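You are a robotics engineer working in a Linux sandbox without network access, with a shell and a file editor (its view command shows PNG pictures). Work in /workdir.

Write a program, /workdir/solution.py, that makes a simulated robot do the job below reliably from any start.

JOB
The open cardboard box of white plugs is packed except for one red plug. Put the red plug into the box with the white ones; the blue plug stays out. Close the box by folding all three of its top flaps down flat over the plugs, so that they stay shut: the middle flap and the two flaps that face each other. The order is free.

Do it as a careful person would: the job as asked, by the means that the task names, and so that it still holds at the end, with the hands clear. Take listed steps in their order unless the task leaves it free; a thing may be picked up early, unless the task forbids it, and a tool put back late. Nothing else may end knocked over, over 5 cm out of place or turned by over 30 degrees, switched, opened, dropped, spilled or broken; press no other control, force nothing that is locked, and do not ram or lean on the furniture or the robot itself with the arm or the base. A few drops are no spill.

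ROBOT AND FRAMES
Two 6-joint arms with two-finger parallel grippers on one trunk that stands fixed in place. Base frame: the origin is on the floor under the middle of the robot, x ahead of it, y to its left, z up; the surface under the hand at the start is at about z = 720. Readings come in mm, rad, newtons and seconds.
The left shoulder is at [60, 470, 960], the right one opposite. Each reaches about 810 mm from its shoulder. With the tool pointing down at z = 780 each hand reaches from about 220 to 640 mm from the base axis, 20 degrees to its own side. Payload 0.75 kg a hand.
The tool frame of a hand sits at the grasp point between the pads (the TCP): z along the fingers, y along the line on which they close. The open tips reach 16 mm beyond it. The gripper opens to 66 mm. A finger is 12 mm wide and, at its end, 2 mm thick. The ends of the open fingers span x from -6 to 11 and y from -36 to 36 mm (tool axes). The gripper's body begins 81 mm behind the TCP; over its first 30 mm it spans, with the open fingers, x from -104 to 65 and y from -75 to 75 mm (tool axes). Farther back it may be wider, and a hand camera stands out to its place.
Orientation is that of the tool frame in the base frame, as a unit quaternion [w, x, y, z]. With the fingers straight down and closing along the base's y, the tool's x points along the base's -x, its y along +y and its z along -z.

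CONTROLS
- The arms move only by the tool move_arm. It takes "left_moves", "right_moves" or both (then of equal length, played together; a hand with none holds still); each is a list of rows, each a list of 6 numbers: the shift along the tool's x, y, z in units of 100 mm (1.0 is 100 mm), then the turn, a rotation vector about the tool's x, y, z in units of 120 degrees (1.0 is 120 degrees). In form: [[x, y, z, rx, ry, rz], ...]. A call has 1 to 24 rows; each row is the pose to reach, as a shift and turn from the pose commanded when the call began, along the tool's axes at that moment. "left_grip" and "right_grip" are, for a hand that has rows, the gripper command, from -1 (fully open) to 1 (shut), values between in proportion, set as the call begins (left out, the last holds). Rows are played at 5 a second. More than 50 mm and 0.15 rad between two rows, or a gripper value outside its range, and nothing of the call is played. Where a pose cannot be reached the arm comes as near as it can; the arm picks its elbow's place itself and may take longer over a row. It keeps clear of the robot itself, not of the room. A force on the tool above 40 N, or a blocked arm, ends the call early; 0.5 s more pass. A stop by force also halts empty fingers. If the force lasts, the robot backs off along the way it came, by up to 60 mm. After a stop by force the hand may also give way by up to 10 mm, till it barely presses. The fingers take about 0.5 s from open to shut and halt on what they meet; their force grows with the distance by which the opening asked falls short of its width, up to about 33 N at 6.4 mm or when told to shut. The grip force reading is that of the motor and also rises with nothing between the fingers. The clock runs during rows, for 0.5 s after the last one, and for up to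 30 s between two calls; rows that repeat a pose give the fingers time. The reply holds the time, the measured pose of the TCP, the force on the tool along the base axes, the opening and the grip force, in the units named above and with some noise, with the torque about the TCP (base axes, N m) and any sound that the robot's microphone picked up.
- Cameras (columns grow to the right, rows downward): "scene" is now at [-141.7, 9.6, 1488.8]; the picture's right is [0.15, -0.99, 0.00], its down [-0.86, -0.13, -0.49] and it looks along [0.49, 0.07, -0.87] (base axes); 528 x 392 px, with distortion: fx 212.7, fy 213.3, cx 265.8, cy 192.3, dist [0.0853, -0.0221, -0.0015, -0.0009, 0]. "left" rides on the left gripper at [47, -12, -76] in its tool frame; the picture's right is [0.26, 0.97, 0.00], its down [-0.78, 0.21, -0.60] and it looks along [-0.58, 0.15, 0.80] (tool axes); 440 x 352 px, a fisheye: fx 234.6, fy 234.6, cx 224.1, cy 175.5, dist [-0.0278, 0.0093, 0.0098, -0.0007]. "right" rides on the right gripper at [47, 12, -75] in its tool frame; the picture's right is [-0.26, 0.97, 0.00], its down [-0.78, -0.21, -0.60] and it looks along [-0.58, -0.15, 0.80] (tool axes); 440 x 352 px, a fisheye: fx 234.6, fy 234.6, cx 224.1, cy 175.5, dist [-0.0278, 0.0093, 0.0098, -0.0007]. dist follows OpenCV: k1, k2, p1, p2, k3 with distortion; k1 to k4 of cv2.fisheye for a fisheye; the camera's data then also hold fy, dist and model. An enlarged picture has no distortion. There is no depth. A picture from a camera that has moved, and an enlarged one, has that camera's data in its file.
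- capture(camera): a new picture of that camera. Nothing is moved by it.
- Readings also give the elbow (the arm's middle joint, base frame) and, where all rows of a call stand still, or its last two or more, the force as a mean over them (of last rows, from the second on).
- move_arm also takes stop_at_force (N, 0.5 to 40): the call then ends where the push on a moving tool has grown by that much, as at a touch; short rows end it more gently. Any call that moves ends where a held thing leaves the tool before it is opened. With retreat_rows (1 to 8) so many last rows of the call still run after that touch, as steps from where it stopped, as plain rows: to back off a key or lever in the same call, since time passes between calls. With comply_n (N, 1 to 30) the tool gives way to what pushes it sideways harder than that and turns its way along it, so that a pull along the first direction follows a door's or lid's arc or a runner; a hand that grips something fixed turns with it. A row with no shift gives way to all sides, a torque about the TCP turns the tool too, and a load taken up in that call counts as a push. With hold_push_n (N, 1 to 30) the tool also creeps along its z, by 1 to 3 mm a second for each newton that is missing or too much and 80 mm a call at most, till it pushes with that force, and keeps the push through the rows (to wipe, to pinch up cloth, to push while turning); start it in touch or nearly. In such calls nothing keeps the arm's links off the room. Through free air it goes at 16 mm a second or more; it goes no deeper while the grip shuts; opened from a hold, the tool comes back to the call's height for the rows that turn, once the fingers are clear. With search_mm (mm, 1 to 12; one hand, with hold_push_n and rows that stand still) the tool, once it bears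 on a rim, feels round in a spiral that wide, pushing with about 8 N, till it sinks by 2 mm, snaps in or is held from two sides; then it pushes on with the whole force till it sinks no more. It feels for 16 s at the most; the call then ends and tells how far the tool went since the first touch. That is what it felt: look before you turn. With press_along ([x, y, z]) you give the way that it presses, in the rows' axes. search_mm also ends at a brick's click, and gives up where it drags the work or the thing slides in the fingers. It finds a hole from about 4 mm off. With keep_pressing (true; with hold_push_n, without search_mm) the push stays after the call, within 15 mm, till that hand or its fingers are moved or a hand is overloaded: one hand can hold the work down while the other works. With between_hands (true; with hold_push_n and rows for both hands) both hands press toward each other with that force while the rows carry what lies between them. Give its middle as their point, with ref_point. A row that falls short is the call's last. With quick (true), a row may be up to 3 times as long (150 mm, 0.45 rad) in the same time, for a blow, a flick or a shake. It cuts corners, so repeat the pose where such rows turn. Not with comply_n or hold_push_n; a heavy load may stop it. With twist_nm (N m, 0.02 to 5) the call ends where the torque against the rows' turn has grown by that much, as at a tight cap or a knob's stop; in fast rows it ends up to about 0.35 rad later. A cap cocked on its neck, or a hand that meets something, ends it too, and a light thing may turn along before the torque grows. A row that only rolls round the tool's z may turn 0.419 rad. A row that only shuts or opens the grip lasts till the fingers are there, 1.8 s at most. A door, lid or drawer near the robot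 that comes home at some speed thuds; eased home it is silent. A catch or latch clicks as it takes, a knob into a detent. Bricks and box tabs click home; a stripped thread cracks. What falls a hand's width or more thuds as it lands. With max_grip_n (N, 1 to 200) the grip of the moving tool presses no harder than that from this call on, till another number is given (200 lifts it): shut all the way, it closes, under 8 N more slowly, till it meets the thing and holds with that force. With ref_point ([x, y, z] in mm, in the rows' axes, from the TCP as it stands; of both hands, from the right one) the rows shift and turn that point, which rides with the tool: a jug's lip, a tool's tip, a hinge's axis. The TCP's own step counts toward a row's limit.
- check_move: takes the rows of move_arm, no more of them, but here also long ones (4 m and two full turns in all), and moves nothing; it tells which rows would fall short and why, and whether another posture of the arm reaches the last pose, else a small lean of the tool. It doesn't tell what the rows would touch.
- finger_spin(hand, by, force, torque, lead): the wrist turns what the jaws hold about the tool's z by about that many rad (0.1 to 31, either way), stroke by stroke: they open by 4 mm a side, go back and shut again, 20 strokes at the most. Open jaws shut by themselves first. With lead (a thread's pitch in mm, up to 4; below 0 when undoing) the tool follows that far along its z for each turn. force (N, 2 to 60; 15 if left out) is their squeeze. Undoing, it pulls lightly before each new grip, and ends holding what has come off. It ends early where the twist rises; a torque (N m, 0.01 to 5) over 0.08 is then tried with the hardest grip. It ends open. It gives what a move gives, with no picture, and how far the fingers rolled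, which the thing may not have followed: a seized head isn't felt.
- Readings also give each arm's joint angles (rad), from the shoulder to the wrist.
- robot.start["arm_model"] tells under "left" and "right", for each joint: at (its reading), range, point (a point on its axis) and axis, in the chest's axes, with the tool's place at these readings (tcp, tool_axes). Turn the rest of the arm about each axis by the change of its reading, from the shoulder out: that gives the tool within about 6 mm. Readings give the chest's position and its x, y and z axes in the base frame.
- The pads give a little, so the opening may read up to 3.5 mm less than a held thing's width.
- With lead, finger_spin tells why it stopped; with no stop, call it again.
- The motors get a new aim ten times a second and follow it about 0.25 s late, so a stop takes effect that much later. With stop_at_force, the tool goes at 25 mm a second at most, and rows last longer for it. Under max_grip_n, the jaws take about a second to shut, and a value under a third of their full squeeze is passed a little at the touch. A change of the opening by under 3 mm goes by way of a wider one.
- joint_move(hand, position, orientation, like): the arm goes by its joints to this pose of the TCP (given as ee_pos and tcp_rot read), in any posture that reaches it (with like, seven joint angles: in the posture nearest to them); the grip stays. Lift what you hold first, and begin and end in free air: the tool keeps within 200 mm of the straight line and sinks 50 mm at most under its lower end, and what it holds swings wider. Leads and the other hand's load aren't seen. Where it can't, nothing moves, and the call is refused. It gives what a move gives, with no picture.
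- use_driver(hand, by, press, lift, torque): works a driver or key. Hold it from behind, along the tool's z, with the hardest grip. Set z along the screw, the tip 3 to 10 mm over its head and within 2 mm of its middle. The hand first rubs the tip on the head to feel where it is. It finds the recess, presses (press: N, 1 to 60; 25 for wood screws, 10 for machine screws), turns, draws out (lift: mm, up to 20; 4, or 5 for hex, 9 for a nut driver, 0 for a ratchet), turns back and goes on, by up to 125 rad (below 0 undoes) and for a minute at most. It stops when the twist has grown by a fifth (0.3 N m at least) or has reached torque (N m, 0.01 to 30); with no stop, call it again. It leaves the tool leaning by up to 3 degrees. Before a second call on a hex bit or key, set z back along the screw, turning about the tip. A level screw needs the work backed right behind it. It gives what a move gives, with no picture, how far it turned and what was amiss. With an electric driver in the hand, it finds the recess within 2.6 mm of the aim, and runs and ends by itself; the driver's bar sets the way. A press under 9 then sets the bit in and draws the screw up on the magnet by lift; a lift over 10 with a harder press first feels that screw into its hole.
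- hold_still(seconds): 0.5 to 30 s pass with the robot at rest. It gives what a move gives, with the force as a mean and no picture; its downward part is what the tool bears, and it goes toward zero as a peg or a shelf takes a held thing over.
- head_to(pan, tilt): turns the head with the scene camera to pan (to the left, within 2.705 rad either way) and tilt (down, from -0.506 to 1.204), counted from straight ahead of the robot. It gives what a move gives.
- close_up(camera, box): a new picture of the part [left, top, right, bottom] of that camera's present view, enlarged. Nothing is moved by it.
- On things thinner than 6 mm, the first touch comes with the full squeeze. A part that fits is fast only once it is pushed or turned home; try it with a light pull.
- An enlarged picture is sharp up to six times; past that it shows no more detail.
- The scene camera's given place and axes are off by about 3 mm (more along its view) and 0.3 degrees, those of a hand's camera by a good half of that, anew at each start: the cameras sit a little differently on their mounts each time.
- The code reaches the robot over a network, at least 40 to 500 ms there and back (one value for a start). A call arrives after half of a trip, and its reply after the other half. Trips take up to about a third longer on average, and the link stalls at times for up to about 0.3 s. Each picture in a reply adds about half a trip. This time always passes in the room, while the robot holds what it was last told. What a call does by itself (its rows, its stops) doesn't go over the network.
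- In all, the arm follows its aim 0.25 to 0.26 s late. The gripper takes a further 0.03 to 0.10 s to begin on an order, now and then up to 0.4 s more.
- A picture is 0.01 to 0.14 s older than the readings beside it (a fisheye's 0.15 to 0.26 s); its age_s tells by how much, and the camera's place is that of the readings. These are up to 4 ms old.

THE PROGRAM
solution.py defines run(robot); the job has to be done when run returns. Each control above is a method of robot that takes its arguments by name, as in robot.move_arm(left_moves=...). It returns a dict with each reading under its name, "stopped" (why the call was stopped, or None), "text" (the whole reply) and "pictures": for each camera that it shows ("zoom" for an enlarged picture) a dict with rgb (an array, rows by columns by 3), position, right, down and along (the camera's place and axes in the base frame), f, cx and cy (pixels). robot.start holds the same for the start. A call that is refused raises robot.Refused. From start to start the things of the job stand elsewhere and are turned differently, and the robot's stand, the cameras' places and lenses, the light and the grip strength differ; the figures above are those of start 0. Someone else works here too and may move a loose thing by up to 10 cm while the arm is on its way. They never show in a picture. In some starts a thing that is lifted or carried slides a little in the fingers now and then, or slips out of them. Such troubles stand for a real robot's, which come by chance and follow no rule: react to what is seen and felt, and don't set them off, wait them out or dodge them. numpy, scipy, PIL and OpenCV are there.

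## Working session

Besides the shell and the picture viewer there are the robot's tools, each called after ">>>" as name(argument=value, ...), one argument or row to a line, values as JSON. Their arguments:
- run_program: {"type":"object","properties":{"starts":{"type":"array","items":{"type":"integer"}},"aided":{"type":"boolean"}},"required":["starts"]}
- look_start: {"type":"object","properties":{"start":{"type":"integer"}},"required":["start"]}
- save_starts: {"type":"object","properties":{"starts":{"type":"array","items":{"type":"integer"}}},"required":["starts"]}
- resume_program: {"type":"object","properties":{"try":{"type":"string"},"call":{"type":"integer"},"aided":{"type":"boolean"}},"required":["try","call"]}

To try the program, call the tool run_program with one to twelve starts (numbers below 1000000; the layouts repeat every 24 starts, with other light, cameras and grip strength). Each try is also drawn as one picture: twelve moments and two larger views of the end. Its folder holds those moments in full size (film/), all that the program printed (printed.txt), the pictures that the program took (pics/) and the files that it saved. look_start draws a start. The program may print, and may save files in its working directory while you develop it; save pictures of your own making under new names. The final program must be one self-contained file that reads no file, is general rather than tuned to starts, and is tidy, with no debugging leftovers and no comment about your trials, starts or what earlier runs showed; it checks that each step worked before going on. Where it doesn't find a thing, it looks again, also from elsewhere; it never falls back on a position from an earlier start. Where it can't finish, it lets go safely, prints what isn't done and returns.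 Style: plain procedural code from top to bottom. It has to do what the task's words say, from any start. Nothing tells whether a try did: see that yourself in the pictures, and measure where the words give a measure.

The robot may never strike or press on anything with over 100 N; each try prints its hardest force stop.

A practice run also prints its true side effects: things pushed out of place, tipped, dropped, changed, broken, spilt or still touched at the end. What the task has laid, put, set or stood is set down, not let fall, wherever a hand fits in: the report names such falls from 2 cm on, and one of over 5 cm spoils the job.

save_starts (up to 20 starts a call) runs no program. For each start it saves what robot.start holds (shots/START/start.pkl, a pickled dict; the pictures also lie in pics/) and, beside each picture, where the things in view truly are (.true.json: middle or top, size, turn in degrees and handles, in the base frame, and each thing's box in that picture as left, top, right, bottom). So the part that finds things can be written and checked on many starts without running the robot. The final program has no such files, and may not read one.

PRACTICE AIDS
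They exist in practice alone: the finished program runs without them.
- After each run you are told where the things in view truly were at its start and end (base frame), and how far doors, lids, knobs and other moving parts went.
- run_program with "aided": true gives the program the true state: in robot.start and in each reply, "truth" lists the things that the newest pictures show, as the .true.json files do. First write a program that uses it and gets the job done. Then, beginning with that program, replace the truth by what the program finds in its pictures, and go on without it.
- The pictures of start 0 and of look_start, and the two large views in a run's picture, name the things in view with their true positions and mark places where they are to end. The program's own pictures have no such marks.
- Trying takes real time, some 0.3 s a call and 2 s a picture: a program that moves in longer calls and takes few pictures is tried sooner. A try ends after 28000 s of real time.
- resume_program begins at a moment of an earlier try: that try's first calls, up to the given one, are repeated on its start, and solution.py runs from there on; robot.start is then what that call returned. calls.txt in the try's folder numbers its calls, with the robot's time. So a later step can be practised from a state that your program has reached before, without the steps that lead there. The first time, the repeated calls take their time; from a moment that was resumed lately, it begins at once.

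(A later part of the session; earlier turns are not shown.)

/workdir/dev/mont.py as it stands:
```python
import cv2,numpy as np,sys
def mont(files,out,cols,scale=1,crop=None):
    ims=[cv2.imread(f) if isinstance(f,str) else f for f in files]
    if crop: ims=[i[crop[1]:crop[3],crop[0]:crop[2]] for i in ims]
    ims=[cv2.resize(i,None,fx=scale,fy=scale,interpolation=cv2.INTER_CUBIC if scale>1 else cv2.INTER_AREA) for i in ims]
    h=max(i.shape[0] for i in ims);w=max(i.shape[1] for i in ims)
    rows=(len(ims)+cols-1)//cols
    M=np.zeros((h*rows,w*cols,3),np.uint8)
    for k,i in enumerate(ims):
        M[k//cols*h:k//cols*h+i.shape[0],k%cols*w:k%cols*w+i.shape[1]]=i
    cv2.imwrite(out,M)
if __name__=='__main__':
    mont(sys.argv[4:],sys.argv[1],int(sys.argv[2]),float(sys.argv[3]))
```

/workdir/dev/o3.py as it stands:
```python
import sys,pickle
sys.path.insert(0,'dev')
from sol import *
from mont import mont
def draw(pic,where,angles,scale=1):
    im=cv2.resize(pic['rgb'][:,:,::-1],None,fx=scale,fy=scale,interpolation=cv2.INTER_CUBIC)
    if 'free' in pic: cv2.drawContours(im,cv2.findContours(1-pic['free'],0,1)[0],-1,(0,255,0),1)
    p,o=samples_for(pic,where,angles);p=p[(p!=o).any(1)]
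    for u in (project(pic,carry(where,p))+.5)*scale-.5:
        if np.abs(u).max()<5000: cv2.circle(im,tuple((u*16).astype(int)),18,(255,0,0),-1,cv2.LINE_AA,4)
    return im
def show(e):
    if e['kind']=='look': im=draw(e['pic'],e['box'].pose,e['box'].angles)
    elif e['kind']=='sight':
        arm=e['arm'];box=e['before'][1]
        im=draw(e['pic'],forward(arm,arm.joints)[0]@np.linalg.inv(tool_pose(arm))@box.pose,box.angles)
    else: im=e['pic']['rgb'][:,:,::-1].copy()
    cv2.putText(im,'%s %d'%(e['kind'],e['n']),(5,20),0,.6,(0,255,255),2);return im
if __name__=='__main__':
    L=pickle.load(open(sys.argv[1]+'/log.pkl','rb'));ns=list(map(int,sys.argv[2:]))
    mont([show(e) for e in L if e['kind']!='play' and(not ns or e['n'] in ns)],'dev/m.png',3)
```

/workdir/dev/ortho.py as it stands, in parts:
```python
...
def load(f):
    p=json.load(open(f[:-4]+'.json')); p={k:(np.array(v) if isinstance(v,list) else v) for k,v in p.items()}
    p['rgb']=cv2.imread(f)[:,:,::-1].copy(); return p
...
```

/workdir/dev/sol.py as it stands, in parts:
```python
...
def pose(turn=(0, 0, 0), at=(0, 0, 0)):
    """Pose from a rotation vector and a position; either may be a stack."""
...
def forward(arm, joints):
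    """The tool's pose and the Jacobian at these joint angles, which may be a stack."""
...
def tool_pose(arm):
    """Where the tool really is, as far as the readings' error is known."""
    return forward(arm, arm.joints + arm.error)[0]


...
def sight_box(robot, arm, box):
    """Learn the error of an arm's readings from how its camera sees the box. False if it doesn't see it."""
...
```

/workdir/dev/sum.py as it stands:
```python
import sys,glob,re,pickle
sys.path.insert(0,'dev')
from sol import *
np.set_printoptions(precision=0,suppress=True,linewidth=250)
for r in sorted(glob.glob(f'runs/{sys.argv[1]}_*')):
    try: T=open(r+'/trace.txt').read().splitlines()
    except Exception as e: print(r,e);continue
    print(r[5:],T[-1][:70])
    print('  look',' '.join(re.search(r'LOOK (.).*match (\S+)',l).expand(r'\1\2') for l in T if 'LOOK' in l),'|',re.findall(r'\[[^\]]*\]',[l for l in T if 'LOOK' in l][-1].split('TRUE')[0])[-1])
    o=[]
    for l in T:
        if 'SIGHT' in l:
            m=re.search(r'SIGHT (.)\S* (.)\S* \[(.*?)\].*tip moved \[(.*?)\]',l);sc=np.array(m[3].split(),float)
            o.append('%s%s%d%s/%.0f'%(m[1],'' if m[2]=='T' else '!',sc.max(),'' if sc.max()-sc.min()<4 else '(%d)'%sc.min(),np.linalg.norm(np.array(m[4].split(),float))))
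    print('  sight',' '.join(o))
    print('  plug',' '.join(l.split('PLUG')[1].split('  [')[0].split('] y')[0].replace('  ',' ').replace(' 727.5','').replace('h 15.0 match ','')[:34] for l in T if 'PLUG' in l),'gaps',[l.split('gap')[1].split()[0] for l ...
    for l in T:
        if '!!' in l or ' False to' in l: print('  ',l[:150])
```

```bash
cd /workdir && python3 dev/sum.py 011; grep -n "" runs/011_start2/trace.txt | sed -n 55,130p | cut -c1-230
```

```text
011_start17 Done: the red plug is in the box and all three flaps lie flat.
  look T0.57 T0.58 T0.58 T0.58 T0.54 T0.52 | [0. 0. 0.]
  sight r57/11 r58/8 r53(48)/2 r!30(17)/0 r61/3 r53/6 r38(18)/2 l53/6 l59/3 l59/4 r59/5 r59/0
  plug  [ 466. -129. ] 3 0.79  [ 473.7 -134.5] 0 0.88  [ 472.2 -133.6] -3 0.88 gaps ['26.8']
011_start18 Not done: the red plug is in the box, but these flaps are not flat: mi
  look T0.64 T0.65 T0.65 T0.65 T0.65 T0.65 T0.66 T0.65 T0.65 T0.65 | [102. 202. 211.]
  sight r62/18 r61/8 l44/15 l!26/0 l45/1 l37(30)/4 l!12/0 l48/2 l34/5 l!15/0 l47/3 l34(28)/5 l!18/0 l47/3 l!31/0 l46/1 l36(30)/5 l!11/0 l46/4 l!31/0 l46/1 l!30/0
  plug  [ 516.3 -178.7] 0 0.83  [ 524.1 -172.7] -1 0.90  [ 518.7 -172. ] 0 0.87 gaps ['26.8']
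011_start19 Done: the red plug is in the box and all three flaps lie flat.
  look T0.73 T0.73 T0.65 T0.68 T0.68 T0.68 T0.70 T0.67 T0.65 T0.61 | [0. 0. 0.]
  sight r53/4 r48/4 l62/7 l57/4 l45/4 l54/1 l50/2 l59/2 l51/2 l58/2 l51/2 l57/2 l50/1 l58/5 l58/1 l72/2 l56/1 r68/3 r60/2
  plug  [ 462. -229.1] -3 0.85  [ 471.8 -226. ] -1 0.91  [ 471.5 -225.8] 0 0.91 gaps ['26.9']
011_start2 Not done: the red plug is in the box, but these flaps are not flat: mi
  look T0.61 T0.62 T0.61 T0.62 T0.61 T0.62 T0.62 T0.62 T0.61 T0.61 | [ 15. 205. 214.]
  sight r57/4 r60/12 l47/7 l56/4 l46/3 l55/3 l50/1 l56/1 l50/2 l56/1 l50/1 l58/1 l51/1 l57/1 l49/2 l56/2 l50/1 l55/1 l49/1
  plug  [ 461.1 -137.9] -1 0.81  [ 471.8 -124.5] -3 0.90  [ 475.5 -129.4] -1 0.91  [ 467.8 -124.3] 0 0.89 gaps ['26.6']
55:[58 t123]       step z 899.1 lag 6.5 [425.9  83.6] F [4.7, -3.1, 2.9]  [339.0, 118.0, 763.0] y-39.0 t98
56:[58 t123]    move left True to [425.1  83.6 900.9] miss [ 0.8 -0.  -1.8] [-0.3 -0.   0.1] F [4.7, -3.1, 2.9] gap 66.1 
57:[59 t123] SIGHT left True [46. 46. 46. 46.] err [ 0.4  0.4 -0.6  1.3  0.8 -1.8] tip moved [-2.6 -0.1 -0.2] total [-6.6 -5.2  0.9]
58:[60 t127]    move left True to [409.5  82.1 858.7] miss [-1.9  1.2 -6.1] [0.5 0.4 0.1] F [24.2, -22.9, -2.4] gap 66.1 TRUE box [336.0, 117.0] -24 flaps [100.0, 204.4, 212.3] red [339.0, 118.0, 763.0] y-39.0 t98
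59:[61 t128]       step z 859.9 lag -12.0 [408.3  81.9] F [-3.0, 2.9, -8.6]  [339.0, 118.0, 763.0] y-39.0 t98
60:[61 t128]    move left True to [409.5  82.1 858.7] miss [-1.2 -0.2  1.2] [ 0.1  0.4 -0.3] F [-3.0, 2.9, -8.6] gap 66.1 TRUE box [336.0, 117.0] -24 flaps [100.0, 204.4, 212.3] red [339.0, 118.0, 763.0] y-39.0 t98
61:[62 t132]    move left True to [348.6 109.2 836.8] miss [-0.9 -2.3  1.9] [-0.5 -0.4  0.3] F [16.4, -13.6, -1.7] gap 66.1 TRUE box [336.0, 117.0] -24 flaps [25.7, 204.4, 212.4] red [339.0, 118.0, 763.0] y-39.0 t98
62:[63 t133]       step z 835.6 lag 10.8 [346.8 107. ] F [4.1, -4.1, 6.3]  [339.0, 118.0, 763.0] y-39.0 t98
63:[64 t134]       step z 835.7 lag -7.5 [345.7 106.8] F [-0.2, 1.1, -4.7]  [339.0, 118.0, 763.0] y-39.0 t98
64:[65 t136]    move left True to [348.6 109.2 866.8] miss [ 1.4 -2.3 18.1] [-0.9 -1.8 -0.2] F [-3.5, 1.4, -8.9] gap 66.1 TRUE box [336.0, 117.0] -24 flaps [20.8, 204.5, 212.4] red [339.0, 118.0, 763.0] y-39.0 t98
65:[66 t137]    move left True to [350.  106.9 915. ] miss [ 2.2  1.9 -1.1] [0.1 0.  0.2] F [-2.5, 1.3, -8.6] gap 66.1 
66:[67 t141]    move left True to [ 330.  315. 1040.] miss [-1.6 -0.2  5.7] [-1.  -0.7 -0.2] F [11.6, -7.4, 6.1] gap 66.1 
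67:[68 t141] LOOK True match 0.61 [335.2 109.7] -24.3 [ 18. 205. 214.] TRUE box [336.0, 117.0] -24 flaps [20.8, 204.5, 212.4] red [339.0, 118.0, 763.0] y-39.0 t98
68:[69 t146]    move left True to [369.2  84.  915. ] miss [-3.  -0.8 -9.1] [1.  1.2 0.3] F [-17.5, 18.6, -3.3] gap 66.1 
69:[70 t146] SIGHT left True [55. 55. 55. 55.] err [ 0.4  0.7 -0.9  1.1  0.5 -2.2] tip moved [ 2.1 -1.1 -1.5] total [-4.3 -6.2 -0.3]
70:[71 t150]    move left True to [425.2  83.4 901.8] miss [3.8 1.7 5.3] [-0.6 -0.9 -0.3] F [12.1, -11.3, 4.8] gap 66.1 
71:[72 t152]       step z 895.8 lag 2.8 [421.9  81.8] F [-26.3, 24.5, -3.7]  [339.0, 118.0, 763.0] y-39.0 t98
72:[72 t152]    move left True to [425.2  83.4 901.8] miss [-3.3 -1.7 -6. ] [0.4 1.  0.2] F [-26.3, 24.5, -3.7] gap 66.1 
73:[73 t153]       step z 901.3 lag -9.3 [427.4  84.1] F [-9.6, 6.1, -8.4]  [339.0, 118.0, 763.0] y-39.0 t98
74:[73 t153]    move left True to [425.2  83.4 901.8] miss [ 2.2  0.7 -0.5] [ 0.3 -0.1 -0.3] F [-9.6, 6.1, -8.4] gap 66.1 
75:[74 t153] SIGHT left True [50. 50. 50. 50.] err [ 0.5  0.7 -1.2  1.1  0.7 -2.1] tip moved [-0.8 -0.6  0.6] total [-5.5 -6.5 -0.1]
76:[75 t157]    move left True to [409.5  81.9 859.7] miss [-0.7 -1.8  0.1] [-0.5 -0.1  0.1] F [23.7, -22.0, -1.4] gap 66.1 TRUE box [336.0, 117.0] -24 flaps [20.8, 204.5, 212.4] red [339.0, 118.0, 763.0] y-39.0 t98
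77:[76 t161]    move left True to [350.  108.8 836.8] miss [0.7 0.9 1.3] [-0.1 -0.   0.1] F [15.4, -14.1, -2.9] gap 66.1 TRUE box [336.0, 117.0] -24 flaps [20.8, 204.5, 212.4] red [339.0, 118.0, 763.0] y-39.0 t98
78:[77 t162]       step z 835.3 lag 11.0 [350.1 110.3] F [-6.8, 6.7, 3.0]  [339.0, 118.0, 763.0] y-39.0 t98
79:[78 t163]       step z 836.9 lag -6.0 [349. 110.] F [12.7, -10.2, -4.3]  [339.0, 118.0, 763.0] y-39.0 t98
80:[79 t164]    move left True to [350.  108.8 866.8] miss [ 3.7 -0.6 20.1] [-1.  -1.7  0. ] F [-1.7, 3.3, -9.5] gap 66.1 TRUE box [336.0, 117.0] -24 flaps [19.9, 204.5, 212.4] red [339.0, 118.0, 763.0] y-39.0 t98
81:[80 t166]    move left True to [353.7 108.2 915. ] miss [ 0.  -0.9 -3.3] [ 0.1 -0.2  0.5] F [-1.7, 2.8, -8.1] gap 66.1 
82:[81 t169]    move left True to [ 330.  315. 1040.] miss [-0.8  0.8  2.7] [-1.2 -0.8 -0.1] F [11.5, -8.9, 7.1] gap 66.1 
83:[82 t169] LOOK True match 0.62 [335.  109.8] -24.3 [ 18. 205. 215.] TRUE box [336.0, 117.0] -24 flaps [19.9, 204.5, 212.4] red [339.0, 118.0, 763.0] y-39.0 t98
84:[83 t175]    move left True to [369.  84. 915.] miss [-3.5  2.7 -6.9] [ 1.   1.2 -0.2] F [-13.5, 14.7, -2.2] gap 66.1 
85:[84 t175] SIGHT left True [56. 56. 56. 56.] err [ 0.6  0.8 -1.1  1.   0.6 -2. ] tip moved [ 0.2  0.2 -1.2] total [-4.6 -6.7 -0.8]
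86:[85 t179]    move left True to [425.   83.5 901.8] miss [ 5.8 -1.7  4.4] [-0.6 -0.9 -0.2] F [11.9, -10.2, 5.2] gap 66.1 
87:[86 t181]       step z 895.6 lag -15.6 [421.8  81.3] F [29.9, -24.5, 1.4]  [339.0, 118.0, 763.0] y-39.0 t98
88:[86 t181]    move left True to [425.   83.5 901.8] miss [-3.2 -2.2 -6.2] [0.5 0.7 0.2] F [29.9, -24.5, 1.4] gap 66.1 
89:[87 t182]       step z 900.8 lag -9.9 [426.2  84.9] F [22.5, -18.9, -0.9]  [339.0, 118.0, 763.0] y-39.0 t98
90:[87 t182]    move left True to [425.   83.5 901.8] miss [ 1.2  1.4 -1. ] [ 0.1 -0.   0.3] F [22.5, -18.9, -0.9] gap 66.1 
91:[88 t182] SIGHT left True [50. 50. 50. 50.] err [ 0.7  0.8 -1.3  0.9  0.8 -2. ] tip moved [-0.9 -0.8  1.3] total [-6.1 -7.2 -0.1]
92:[89 t186]    move left True to [409.3  82.  859.7] miss [1.  1.3 1.3] [ 0.  -0.3 -0. ] F [24.9, -21.4, -0.9] gap 66.1 TRUE box [336.0, 117.0] -24 flaps [19.9, 204.5, 212.4] red [339.0, 118.0, 763.0] y-39.0 t98
93:[90 t190]    move left True to [349.7 108.9 836.8] miss [ 0.2 -1.2  3.8] [-0.7  0.1 -0.2] F [14.4, -13.3, -1.8] gap 66.1 TRUE box [336.0, 117.0] -24 flaps [19.9, 204.5, 212.4] red [339.0, 118.0, 763.0] y-39.0 t98
94:[91 t191]       step z 835.8 lag 9.4 [348.3 107.9] F [5.9, -3.5, 5.1]  [339.0, 118.0, 763.0] y-39.0 t98
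95:[92 t192]       step z 835.5 lag -9.8 [347.6 108.6] F [12.7, -11.3, -5.9]  [339.0, 118.0, 763.0] y-39.0 t98
96:[93 t194]    move left True to [349.7 108.9 866.8] miss [ 0.1 -1.7 21.2] [-1.5 -1.1  0.1] F [-3.5, 2.4, -8.5] gap 66.1 TRUE box [336.0, 117.0] -24 flaps [19.9, 204.5, 212.4] red [339.0, 118.0, 763.0] y-39.0 t98
97:[94 t195]    move left True to [349.8 107.1 915. ] miss [ 0.7  0.7 -0.6] [ 0.1 -0.4  0.2] F [-2.7, 1.9, -8.5] gap 66.1 
98:[95 t198]    move left True to [ 330.  315. 1040.] miss [-0.7  1.   5.2] [-1.2 -0.6 -0.1] F [12.4, -6.2, 6.2] gap 66.1 
99:[96 t198] LOOK True match 0.61 [335.2 109.7] -24.3 [ 17. 205. 214.] TRUE box [336.0, 117.0] -24 flaps [19.9, 204.5, 212.4] red [339.0, 118.0, 763.0] y-39.0 t98
100:[97 t204]    move left True to [369.2  84.  915. ] miss [-4.   0.8 -9. ] [0.7 1.3 0.1] F [-18.2, 19.1, -3.8] gap 66.1 
101:[98 t204] SIGHT left True [56. 56. 56. 56.] err [ 0.5  0.8 -1.1  1.   0.7 -2.1] tip moved [ 0.8  0.9 -0.6] total [-4.6 -6.6 -0.1]
102:[99 t208]    move left True to [425.2  83.4 901.8] miss [ 5.  -1.   3.7] [-0.1 -0.8  0. ] F [11.2, -10.6, 5.2] gap 66.1 
103:[100 t209]       step z 895.4 lag -15.9 [424.2  82.5] F [30.2, -25.0, 1.3]  [339.0, 118.0, 763.0] y-39.0 t98
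104:[100 t209]    move left True to [425.2  83.4 901.8] miss [-1.  -0.9 -6.5] [ 0.1  0.8 -0.2] F [30.2, -25.0, 1.3] gap 66.1 
105:[101 t211]       step z 902.7 lag -7.9 [426.1  84.1] F [28.8, -24.4, 1.9]  [339.0, 118.0, 763.0] y-39.0 t98
106:[101 t211]    move left True to [425.2  83.4 901.8] miss [0.8 0.7 0.9] [ 0.4 -0.5  0.3] F [28.8, -24.4, 1.9] gap 66.1 
107:[102 t211] SIGHT left True [50. 50. 50. 50.] err [ 0.5  0.8 -1.3  1.1  0.9 -1.9] tip moved [-0.3 -0.2  0.4] total [-5.5 -6.4 -0.3]
108:[103 t215]    move left True to [409.5  81.9 859.7] miss [-1.8 -1.5  0.3] [-0.4  0.1 -0.1] F [25.6, -21.7, -1.2] gap 66.1 TRUE box [336.0, 117.0] -24 flaps [19.9, 204.5, 212.4] red [339.0, 118.0, 763.0] y-39.0 t98
109:[104 t218]    move left True to [350.  108.8 836.8] miss [-0.  -0.3  3.7] [-0.3  0.  -0.2] F [9.6, -9.4, -2.4] gap 66.1 TRUE box [336.0, 117.0] -24 flaps [19.9, 204.5, 212.4] red [339.0, 118.0, 763.0] y-39.0 t98
110:[105 t220]       step z 834.3 lag 7.9 [349.3 108.8] F [2.9, -1.5, 5.6]  [339.0, 118.0, 763.0] y-39.0 t98
111:[106 t221]       step z 835.1 lag -10.2 [349.1 108.7] F [15.3, -14.9, -4.3]  [339.0, 118.0, 763.0] y-39.0 t98
112:[107 t222]    move left True to [350.  108.8 866.8] miss [ 2.7  0.5 18.5] [-0.8 -2.1  0.2] F [-1.5, 2.8, -9.6] gap 66.1 TRUE box [336.0, 117.0] -24 flaps [19.2, 204.5, 212.4] red [339.0, 118.0, 763.0] y-39.0 t98
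113:[108 t224]    move left True to [352.7 109.3 915. ] miss [-0.1 -0.5  1.7] [0. 0. 0.] F [-2.3, 3.4, -9.5] gap 66.1 
114:[109 t227]    move left True to [ 330.  315. 1040.] miss [0.6 0.5 0.7] [-1.  -0.5 -0.2] F [12.7, -9.3, 5.7] gap 66.1 
115:[110 t227] LOOK True match 0.62 [335.1 109.8] -24.3 [ 17. 205. 214.] TRUE box [336.0, 117.0] -24 flaps [19.2, 204.5, 212.4] red [339.0, 118.0, 763.0] y-39.0 t98
116:[111 t233]    move left True to [369.1  84.  915. ] miss [-0.4  2.3 -8.4] [0.7 0.9 0.2] F [-19.3, 18.9, -3.0] gap 66.1 
117:[112 t233] SIGHT left True [58. 58. 58. 58.] err [ 0.5  0.9 -1.2  1.   0.8 -2. ] tip moved [ 0.1  0.1 -1. ] total [-4.6 -6.8 -0.7]
118:[113 t237]    move left True to [425.1  83.5 901.8] miss [ 0.5 -0.4  6.4] [-0.2 -0.5 -0.3] F [-2.1, 0.3, 3.3] gap 66.1 
119:[114 t238]       step z 897.6 lag 8.6 [424.1  82.3] F [6.7, -5.9, 6.0]  [339.0, 118.0, 763.0] y-39.0 t98
120:[114 t238]    move left True to [425.1  83.5 901.8] miss [-1.  -1.2 -4.2] [-0.3  0.7  0.3] F [6.7, -5.9, 6.0] gap 66.1 
121:[115 t240]       step z 904.6 lag -10.0 [425.   82.7] F [-10.2, 9.5, -8.4]  [339.0, 118.0, 763.0] y-39.0 t98
122:[115 t240]    move left True to [425.1  83.5 901.8] miss [-0.1 -0.8  2.8] [ 0.5 -0.5 -0.5] F [-10.2, 9.5, -8.4] gap 66.1 
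123:[116 t240] SIGHT left True [51. 51. 51. 51.] err [ 0.5  0.9 -1.4  1.1  1.  -1.9] tip moved [-0.2  0.2  0.7] total [-5.6 -6.1 -0.7]
124:[117 t244]    move left True to [409.4  82.  859.7] miss [-0.6 -1.5 -5.4] [-0.3  0.6  0.3] F [24.9, -21.0, -1.9] gap 66.1 TRUE box [336.0, 117.0] -24 flaps [19.2, 204.5, 212.4] red [339.0, 118.0, 763.0] y-39.0 t98
125:[118 t245]       step z 858.5 lag -10.2 [409.6  83.8] F [18.9, -15.0, -4.3]  [339.0, 118.0, 763.0] y-39.0 t98
126:[118 t245]    move left True to [409.4  82.  859.7] miss [ 0.2  1.8 -1.1] [ 0.6 -0.2 -0.2] F [18.9, -15.0, -4.3] gap 66.1 TRUE box [336.0, 117.0] -24 flaps [19.2, 204.5, 212.4] red [339.0, 118.0, 763.0] y-39.0 t98
127:[119 t249]    move left True to [349.8 108.9 836.8] miss [ 0.6 -1.1  0.7] [-0.6 -0.3  0.3] F [14.5, -12.9, -3.3] gap 66.1 TRUE box [336.0, 117.0] -24 flaps [19.2, 204.5, 212.4] red [339.0, 118.0, 763.0] y-39.0 t98
128:[120 t250]       step z 834.2 lag 10.9 [349.9 107.3] F [3.4, -1.7, 6.2]  [339.0, 118.0, 763.0] y-39.0 t98
129:[121 t251]       step z 834.4 lag -7.7 [348.6 107.2] F [6.9, -5.2, -6.7]  [339.0, 118.0, 763.0] y-39.0 t98
130:[122 t253]    move left True to [349.8 108.9 866.8] miss [ 4.   1.  20.8] [-1.4 -1.9  0.3] F [-2.5, 1.6, -9.4] gap 66.1 TRUE box [336.0, 117.0] -24 flaps [19.2, 204.5, 212.4] red [339.0, 118.0, 763.0] y-39.0 t98
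```

```bash
cd /workdir && grep SIGHT runs/011_start18/trace.txt | cut -c1-150 | head -9; python3 dev/o3.py runs/011_start18 $(grep SIGHT runs/011_start18/trace.txt | head -9 | sed 's/^\[\([0-9]*\) .*/\1/')
```

```text
[9 t15] SIGHT right True [62. 62. 62. 62.] err [ 2.5  2.2 -3.1 -7.2  1.4 -0.5] tip moved [-10.6  11.  -10.4] total [-10.6  11.  -10.4]
[27 t41] SIGHT right True [61. 61. 61. 61.] err [ 2.   2.6 -3.1 -6.9  2.5 -1.7] tip moved [ 2.5 -6.1 -4.2] total [ 6.   3.8 -5.1]
[50 t74] SIGHT left True [44. 44. 44. 44.] err [-2.1 -0.9  1.   2.8 -0.6 -3. ] tip moved [10.4  8.8  5. ] total [10.4  8.8  5. ]
[52 t79] SIGHT left False [26. 25. 25. 25.] err [-2.1 -0.9  1.   2.8 -0.6 -3. ] tip moved [0. 0. 0.] total [6.9 6.3 5.9]
[56 t90] SIGHT left True [45. 45. 45. 45.] err [-2.1 -1.   1.7  4.5 -0.7 -4.8] tip moved [-1.3 -0.3 -0.4] total [9.2 7.9 4.9]
[58 t95] SIGHT left True [30. 30. 37. 35.] err [-1.7 -1.1  1.6  4.  -1.9 -2.5] tip moved [ 1.8 -3.4  0.2] total [4.  0.5 5. ]
[60 t98] SIGHT left False [12. 12. 12. 12.] err [-1.7 -1.1  1.6  4.  -1.9 -2.5] tip moved [0. 0. 0.] total [5.5 0.7 6.3]
[64 t108] SIGHT left True [48. 48. 48. 48.] err [-1.8 -1.2  2.   4.5 -1.5 -4.6] tip moved [-1.9  0.5  0.1] total [8.6 7.2 4.2]
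[66 t113] SIGHT left True [34. 32. 32. 32.] err [-1.7 -1.2  1.8  4.3 -2.7 -3.1] tip moved [ 3.3 -3.6  0.9] total [ 5.  -1.9  5.7]
```

View /workdir/dev/m.png

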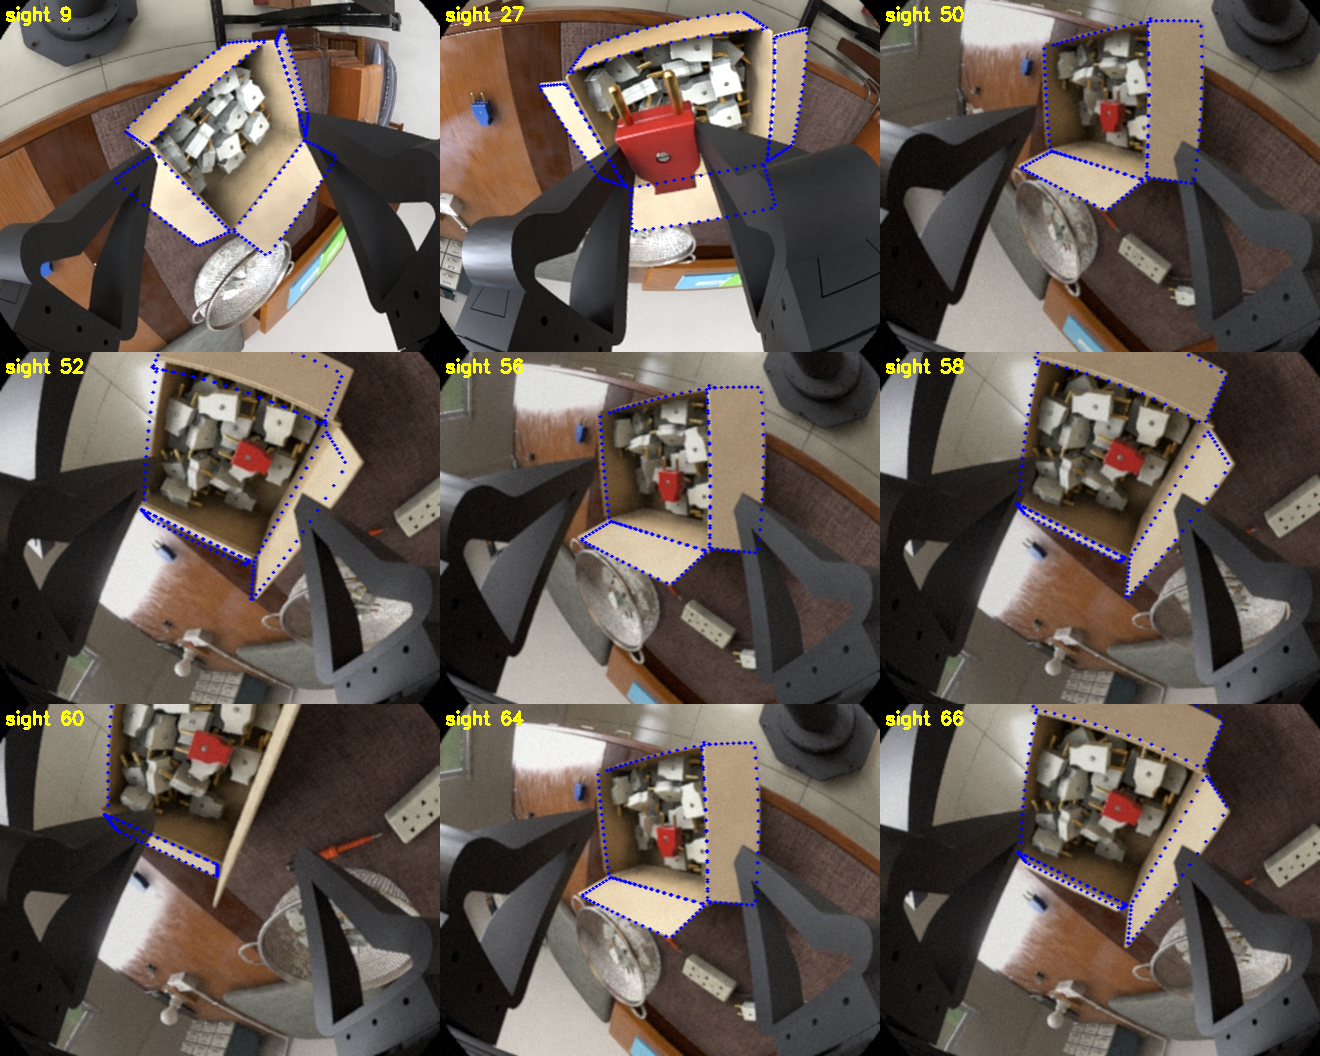

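```bash
cd /workdir && cat > dev/o5.py <<'E'
import sys,glob,pickle
sys.path.insert(0,'dev')
from sol import *
np.set_printoptions(precision=2,suppress=True,linewidth=220)
R=[]
for r in sorted(glob.glob('runs/01*/log.pkl')):
    for e in pickle.load(open(r,'rb')):
        if e['kind']=='play':
            a=e['arm'];J=forward(a,a.joints)[1].copy();J[:3]/=1000
            tau=J.T@np.r_[e['F'],e['M']]
            R.append(np.r_[a.joints,a.aim-a.joints,tau,e['F'],a.sign])
R=np.array(R);np.save('dev/fr.npy',R)
for i in range(6):
    d,t=R[:,6+i],R[:,12+i]
    print(i,'k',np.polyfit(d,t,1),'corr %.2f'%np.corrcoef(d,t)[0,1],'tau pct',np.percentile(t,[1,10,50,90,99]))
F=np.linalg.norm(R[:,18:21],axis=1)
for lo in np.arange(.4,2.2,.15):
    m=(R[:,2]>=lo)&(R[:,2]<lo+.15)
    if m.any(): print('elbow %.2f n %d  F pct'%(lo,m.sum()),np.percentile(F[m],[50,90,100]),'Fz',np.percentile(R[m,20],[0,10,90,100]))
E
python3 dev/o5.py
```

```text
Traceback (most recent call last):
  File "/workdir/dev/o5.py", line 11, in <module>
    R.append(np.r_[a.joints,a.aim-a.joints,tau,e['F'],a.sign])
                                                      ^^^^^^
AttributeError: 'types.SimpleNamespace' object has no attribute 'sign'
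```

```bash
cd /workdir && sed -i "s/,a.sign\])/,1 if a.side=='left' else -1])/" dev/o5.py && python3 dev/o5.py
```

```text
0 k [ 3.31 -0.1 ] corr 0.02 tau pct [-2.08 -1.02 -0.1   0.75  2.2 ]
1 k [-60.9    0.17] corr -0.43 tau pct [-5.47 -3.01 -0.32  3.99  5.07]
2 k [-82.69   0.16] corr -0.25 tau pct [-7.53 -5.02  0.19  5.54  7.39]
3 k [-5.17  0.03] corr -0.14 tau pct [-0.69 -0.38  0.07  0.41  0.66]
4 k [-77.14   0.09] corr -0.24 tau pct [-6.57 -3.21  0.15  3.97  6.4 ]
5 k [0.57 0.01] corr 0.11 tau pct [-0.09 -0.05  0.    0.06  0.11]
elbow 0.55 n 41  F pct [17.24 36.13 39.23] Fz [-8.9 -7.8  5.2  7.4]
elbow 0.70 n 42  F pct [17.55 33.3  34.59] Fz [-9.7  -7.92  5.84  8.8 ]
elbow 0.85 n 68  F pct [12.8  33.54 35.67] Fz [-8.6  -3.88  8.1  10.3 ]
elbow 1.00 n 50  F pct [ 9.77 25.79 27.18] Fz [-9.6  -8.91  6.34  9.1 ]
elbow 1.15 n 58  F pct [ 9.76 22.45 23.5 ] Fz [-9.5  -8.89  5.83  9.8 ]
elbow 1.30 n 77  F pct [11.07 19.8  22.97] Fz [-9.7  -8.9   6.44 10.6 ]
elbow 1.45 n 16  F pct [14.33 19.23 19.59] Fz [-8.3  -3.85 12.05 17.5 ]
elbow 1.60 n 23  F pct [10.4  13.46 17.13] Fz [-9.8  -9.58  6.54  8.4 ]
elbow 1.75 n 94  F pct [14.99 17.08 20.58] Fz [-10.6    0.11   6.77  10.6 ]
elbow 1.90 n 21  F pct [ 7.27 13.89 23.74] Fz [-9.9 -1.1  7.1 23. ]
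elbow 2.05 n 15  F pct [ 7.12  8.66 13.22] Fz [0.6  3.98 7.08 8.4 ]
elbow 2.20 n 2  F pct [ 9.72 12.8  13.57] Fz [4.9  5.25 8.05 8.4 ]
```

```bash
cd /workdir && python3 - <<'E'
import sys,glob,pickle
sys.path.insert(0,'dev')
from sol import *
for r in sorted(glob.glob('runs/011*/log.pkl')):
    L=[e for e in pickle.load(open(r,'rb')) if e['kind']=='play']
    print(r)
    s='';prev=None
    for p,e in zip(L,L[1:]):
        z=lambda e:tool_pose(e['arm'])[2,3]
        if len(e['aims'])==1 and e['aims'][0] is not None:
            if not s: s='  [%d] %.0f/%.1f:'%(p['n'],z(p),p['F'][2])
            s+=' %.1f/%.1f'%(z(e)-z(p),e['F'][2])
        elif s:
            if s.count('/')>3: print(s)
            s=''
    print('  free Fz max',sorted(round(e['F'][2],1) for e in L if len(e['aims'])>1)[-12:])
E
```

```text
runs/011_start17/log.pkl
  [15] 750/6.2: -3.3/5.6 -2.3/5.9 -2.4/6.6 0.5/10.6 0.0/8.7
  [27] 792/5.3: -3.8/4.4 -4.1/3.7 -2.9/2.7 -1.0/4.9 -2.3/4.1 -2.2/6.0 0.4/8.1 -0.4/8.9 -0.1/7.1
  [57] 840/5.3: -6.5/3.0 -2.3/3.9 -0.2/5.8 -0.9/6.6 -0.2/9.9 -0.5/7.0
  [76] 833/3.0: -2.3/3.6 -3.4/5.3 0.1/8.4 -0.5/5.9
  [91] 834/2.2: -3.0/4.3 -0.7/8.1 0.0/4.9
  free Fz max [5.3, 5.6, 6.2, 6.2, 6.3, 6.4, 6.4, 6.5, 6.6, 7.1, 7.1, 7.4]
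runs/011_start18/log.pkl
  [15] 751/6.5: -2.1/5.6 -3.3/5.9 -3.0/5.9 -2.6/5.3 -1.9/5.4 -1.9/5.6 -1.5/10.2 0.6/5.4
  [29] 789/4.8: -2.4/3.6 -1.8/1.9 -3.4/4.0 -2.2/4.2 -3.5/4.2 -1.3/4.0 -3.5/4.0 -3.1/3.5 -0.2/4.7 -2.9/5.0 0.5/8.1 0.1/9.0 -1.2/8.4
  free Fz max [6.0, 6.1, 6.2, 6.3, 6.3, 6.5, 6.5, 6.6, 6.8, 7.2, 7.5, 8.4]
runs/011_start19/log.pkl
  [15] 751/7.0: -4.3/7.5 -1.9/7.1 -1.0/10.6 -0.1/5.8
  [25] 790/4.8: -5.5/3.9 -2.7/4.5 -2.7/4.9 -1.0/5.6 -0.6/5.5 -0.3/8.1 -0.9/8.3 0.0/10.3 0.3/8.1
  [63] 833/-0.5: -0.7/1.9 -5.1/3.4 0.1/0.9
  [106] 839/2.9: -3.8/5.8 -2.1/5.2 -2.5/5.9 -0.9/5.3 -3.5/5.8 -5.8/2.2 -0.4/5.4 -0.6/9.8 0.1/5.7
  [140] 835/2.6: -2.8/4.9 -3.2/5.6 -2.1/5.8 -2.9/6.7 -0.0/2.5
  free Fz max [6.1, 6.2, 6.5, 6.5, 6.7, 6.9, 7.0, 7.0, 7.1, 7.1, 7.4, 8.4]
runs/011_start2/log.pkl
  [22] 747/5.4: -3.4/5.5 -0.2/7.4 0.2/13.1 -1.1/11.0
  [34] 792/5.1: -3.5/4.2 -2.6/3.9 -2.5/4.6 -2.2/4.0 -4.2/4.6 0.5/4.0 -2.8/4.7 -5.7/5.0 -0.7/7.1 0.6/8.8 0.0/5.9
  free Fz max [5.3, 5.4, 5.6, 5.7, 5.7, 5.7, 6.1, 6.1, 6.2, 6.5, 7.1, 7.1]
```

```bash
cd /workdir && cat > dev/o6.py <<'E'
import sys,glob,pickle,copy
sys.path.insert(0,'dev')
import sol
from sol import *
from multiprocessing import Pool
np.set_printoptions(precision=1,suppress=True,linewidth=220)
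class R:
    def __init__(s,p): s.p=p
    def capture(s,camera): return {'pictures':{camera:s.p}}
M=[]
f0=sol.fit_box
def fb(*a,**k):
    o=f0(*a,**k);M.append(o[2]);return o
sol.fit_box=fb
def one(job):
    r,e=job
    out=[]
    g=np.random.default_rng(e['n'])
    for d in (0,60,100):
        arm,box=copy.deepcopy(e['before']);arm.sign=1 if arm.side=='left' else -1
        a=g.uniform(0,6.3);box.pose=pose(at=(d*np.cos(a),d*np.sin(a),0))@box.pose
        t0=tool_pose(arm);M.clear();ok=sol.sight_box(R(e['pic']),arm,box)
        out.append('%s %s %s'%('T' if ok else 'F',np.rint(np.array(M)*100).astype(int),np.rint((tool_pose(arm)-t0)[:3,3]).astype(int) if ok else ''))
    return '%s %3d %s %s z%.0f | '%(r[5:-8],e['n'],arm.side[0],'S' if e['before'][0].doubt is None else ' ',t0[2,3])+' | '.join(out)
if __name__=='__main__':
    J=[]
    for r in sorted(glob.glob('runs/%s*/log.pkl'%sys.argv[1])):
        S=[e for e in pickle.load(open(r,'rb')) if e['kind']=='sight']
        J+=[(r,e) for e in S[:int(sys.argv[2])]]
    with Pool(2) as p:
        for l in p.imap(one,J): print(l)
E
export OMP_NUM_THREADS=1 OPENBLAS_NUM_THREADS=1; time python3 dev/o6.py 011 8
```

```text
011_start17   9 r S z908 | T [57 57 57 57] [ 8 -2  7] | T [53 53 53 53] [-3 49  5] | F [17 15 18 13] 
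011_start17  24 r   z909 | T [58 58 58 58] [-7  4 -1] | T [37 37 36 37] [-41  23  -5] | F [8 8 8 8] 
011_start17  44 r   z905 | T [49 48 49 53] [1 0 1] | F [28 27 27 28]  | F [12 12 12 12] 
011_start17  47 r   z899 | F [17 21 17 30]  | F [20 20 19 20]  | F [8 9 7 8] 
011_start17  51 r S z908 | T [61 61 61 61] [ 2 -2  0] | T [50 50 50 50] [-15  46  -1] | F [31 31 31 18] 
011_start17  53 r   z913 | T [53 53 53 53] [-4  3  2] | F [19 18 17 18]  | F [18 22 22 22] 
011_start17  55 r   z901 | T [20 18 18 38] [-1 -1 -1] | F [14 13 10 11]  | F [ 7 10 11 10] 
011_start17  69 l S z909 | T [53 53 53 53] [5 0 3] | T [41 41 41 41] [-43  -1   9] | T [35 25 25 25] [ 53 -64   1]
011_start18   9 r S z911 | T [62 62 62 62] [-11  11 -10] | T [53 53 53 53] [-20  62 -15] | T [40 40 40 19] [-65 -45   5]
011_start18  27 r   z912 | T [61 61 61 61] [ 3 -6 -4] | T [40 39 40 40] [-20  18  15] | F [18 14 14 14] 
011_start18  50 l S z911 | T [44 44 44 44] [10  9  5] | T [43 43 44 43] [ 38 -40   3] | F [26 26 26 26] 
011_start18  52 l   z911 | F [26 25 25 25]  | F [19 19 17 19]  | F [8 8 8 8] 
011_start18  56 l S z912 | T [45 45 45 45] [-1  0  0] | T [39 36 36 36] [40  1  0] | F [25 27 25 25] 
011_start18  58 l   z911 | T [30 30 37 35] [ 2 -3  0] | F [8 8 8 8]  | F [3 5 5 7] 
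011_start18  60 l   z902 | F [12 12 12 12]  | F [9 9 9 5]  | F [6 5 5 4] 
011_start18  64 l S z914 | T [48 48 48 48] [-2  0  0] | T [39 39 39 39] [-47  -5  -1] | T [33 33 33 33] [57 26  1]
011_start19   9 r S z906 | T [53 52 52 52] [0 0 4] | T [42 42 42 39] [-11  44   5] | F [18 18 18 18] 
011_start19  23 r   z908 | T [47 48 47 47] [-3 -1 -3] | F [ 5  5 11 10]  | F [16 15 15 15] 
011_start19  42 l S z913 | T [62 62 62 62] [-4  2 -5] | T [39 39 39 40] [-30  15 -20] | F [26 22 26 22] 
011_start19  44 l   z910 | T [57 57 57 57] [1 1 4] | F [23 24 24 23]  | F [ 8 11 11 11] 
011_start19  46 l   z904 | T [45 45 45 45] [-3 -1 -2] | F [25 24 24 24]  | F [6 6 6 6] 
011_start19  56 l   z908 | T [54 53 53 53] [0 0 0] | F [27 27 27 27]  | F [31 31 31 31] 
011_start19  60 l   z906 | T [50 50 50 50] [-1 -1  0] | F [28 28 28 28]  | F [27 27 27 27] 
011_start19  72 l   z905 | T [59 59 59 59] [1 0 1] | T [32 32 32 34] [4 0 2] | F [6 6 6 6] 
011_start2   9 r S z907 | T [57 57 57 56] [ 2 -2  3] | T [54 54 54 54] [-7 49  0] | F [19 20 21 21] 
011_start2  30 r   z908 | T [60 60 60 60] [-3 -7 -9] | F [31 31 31 31]  | F [15 15 16 16] 
011_start2  54 l S z913 | T [47 47 46 47] [ 3 -6  3] | T [37 36 37 37] [-34  -8   6] | F [31 20 20 20] 
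011_start2  56 l   z908 | T [56 56 56 56] [2 2 2] | F [6 6 6 5]  | F [ 4  4  4 10] 
011_start2  59 l   z899 | T [46 46 46 46] [-3  0  0] | F [12 12 11 12]  | F [7 7 7 4] 
011_start2  70 l   z906 | T [55 55 55 55] [ 2 -1 -2] | F [13 13 14 14]  | F [10  9  9  9] 
011_start2  74 l   z901 | T [50 50 50 50] [-1 -1  1] | F [14 14 14 14]  | F [22 22 22 22] 
011_start2  84 l   z908 | T [56 56 56 56] [ 0  0 -1] | F [23 25 24 25]  | F [8 8 8 8] 
real	1m22.940s
user	2m39.356s
sys	0m1.001s
```

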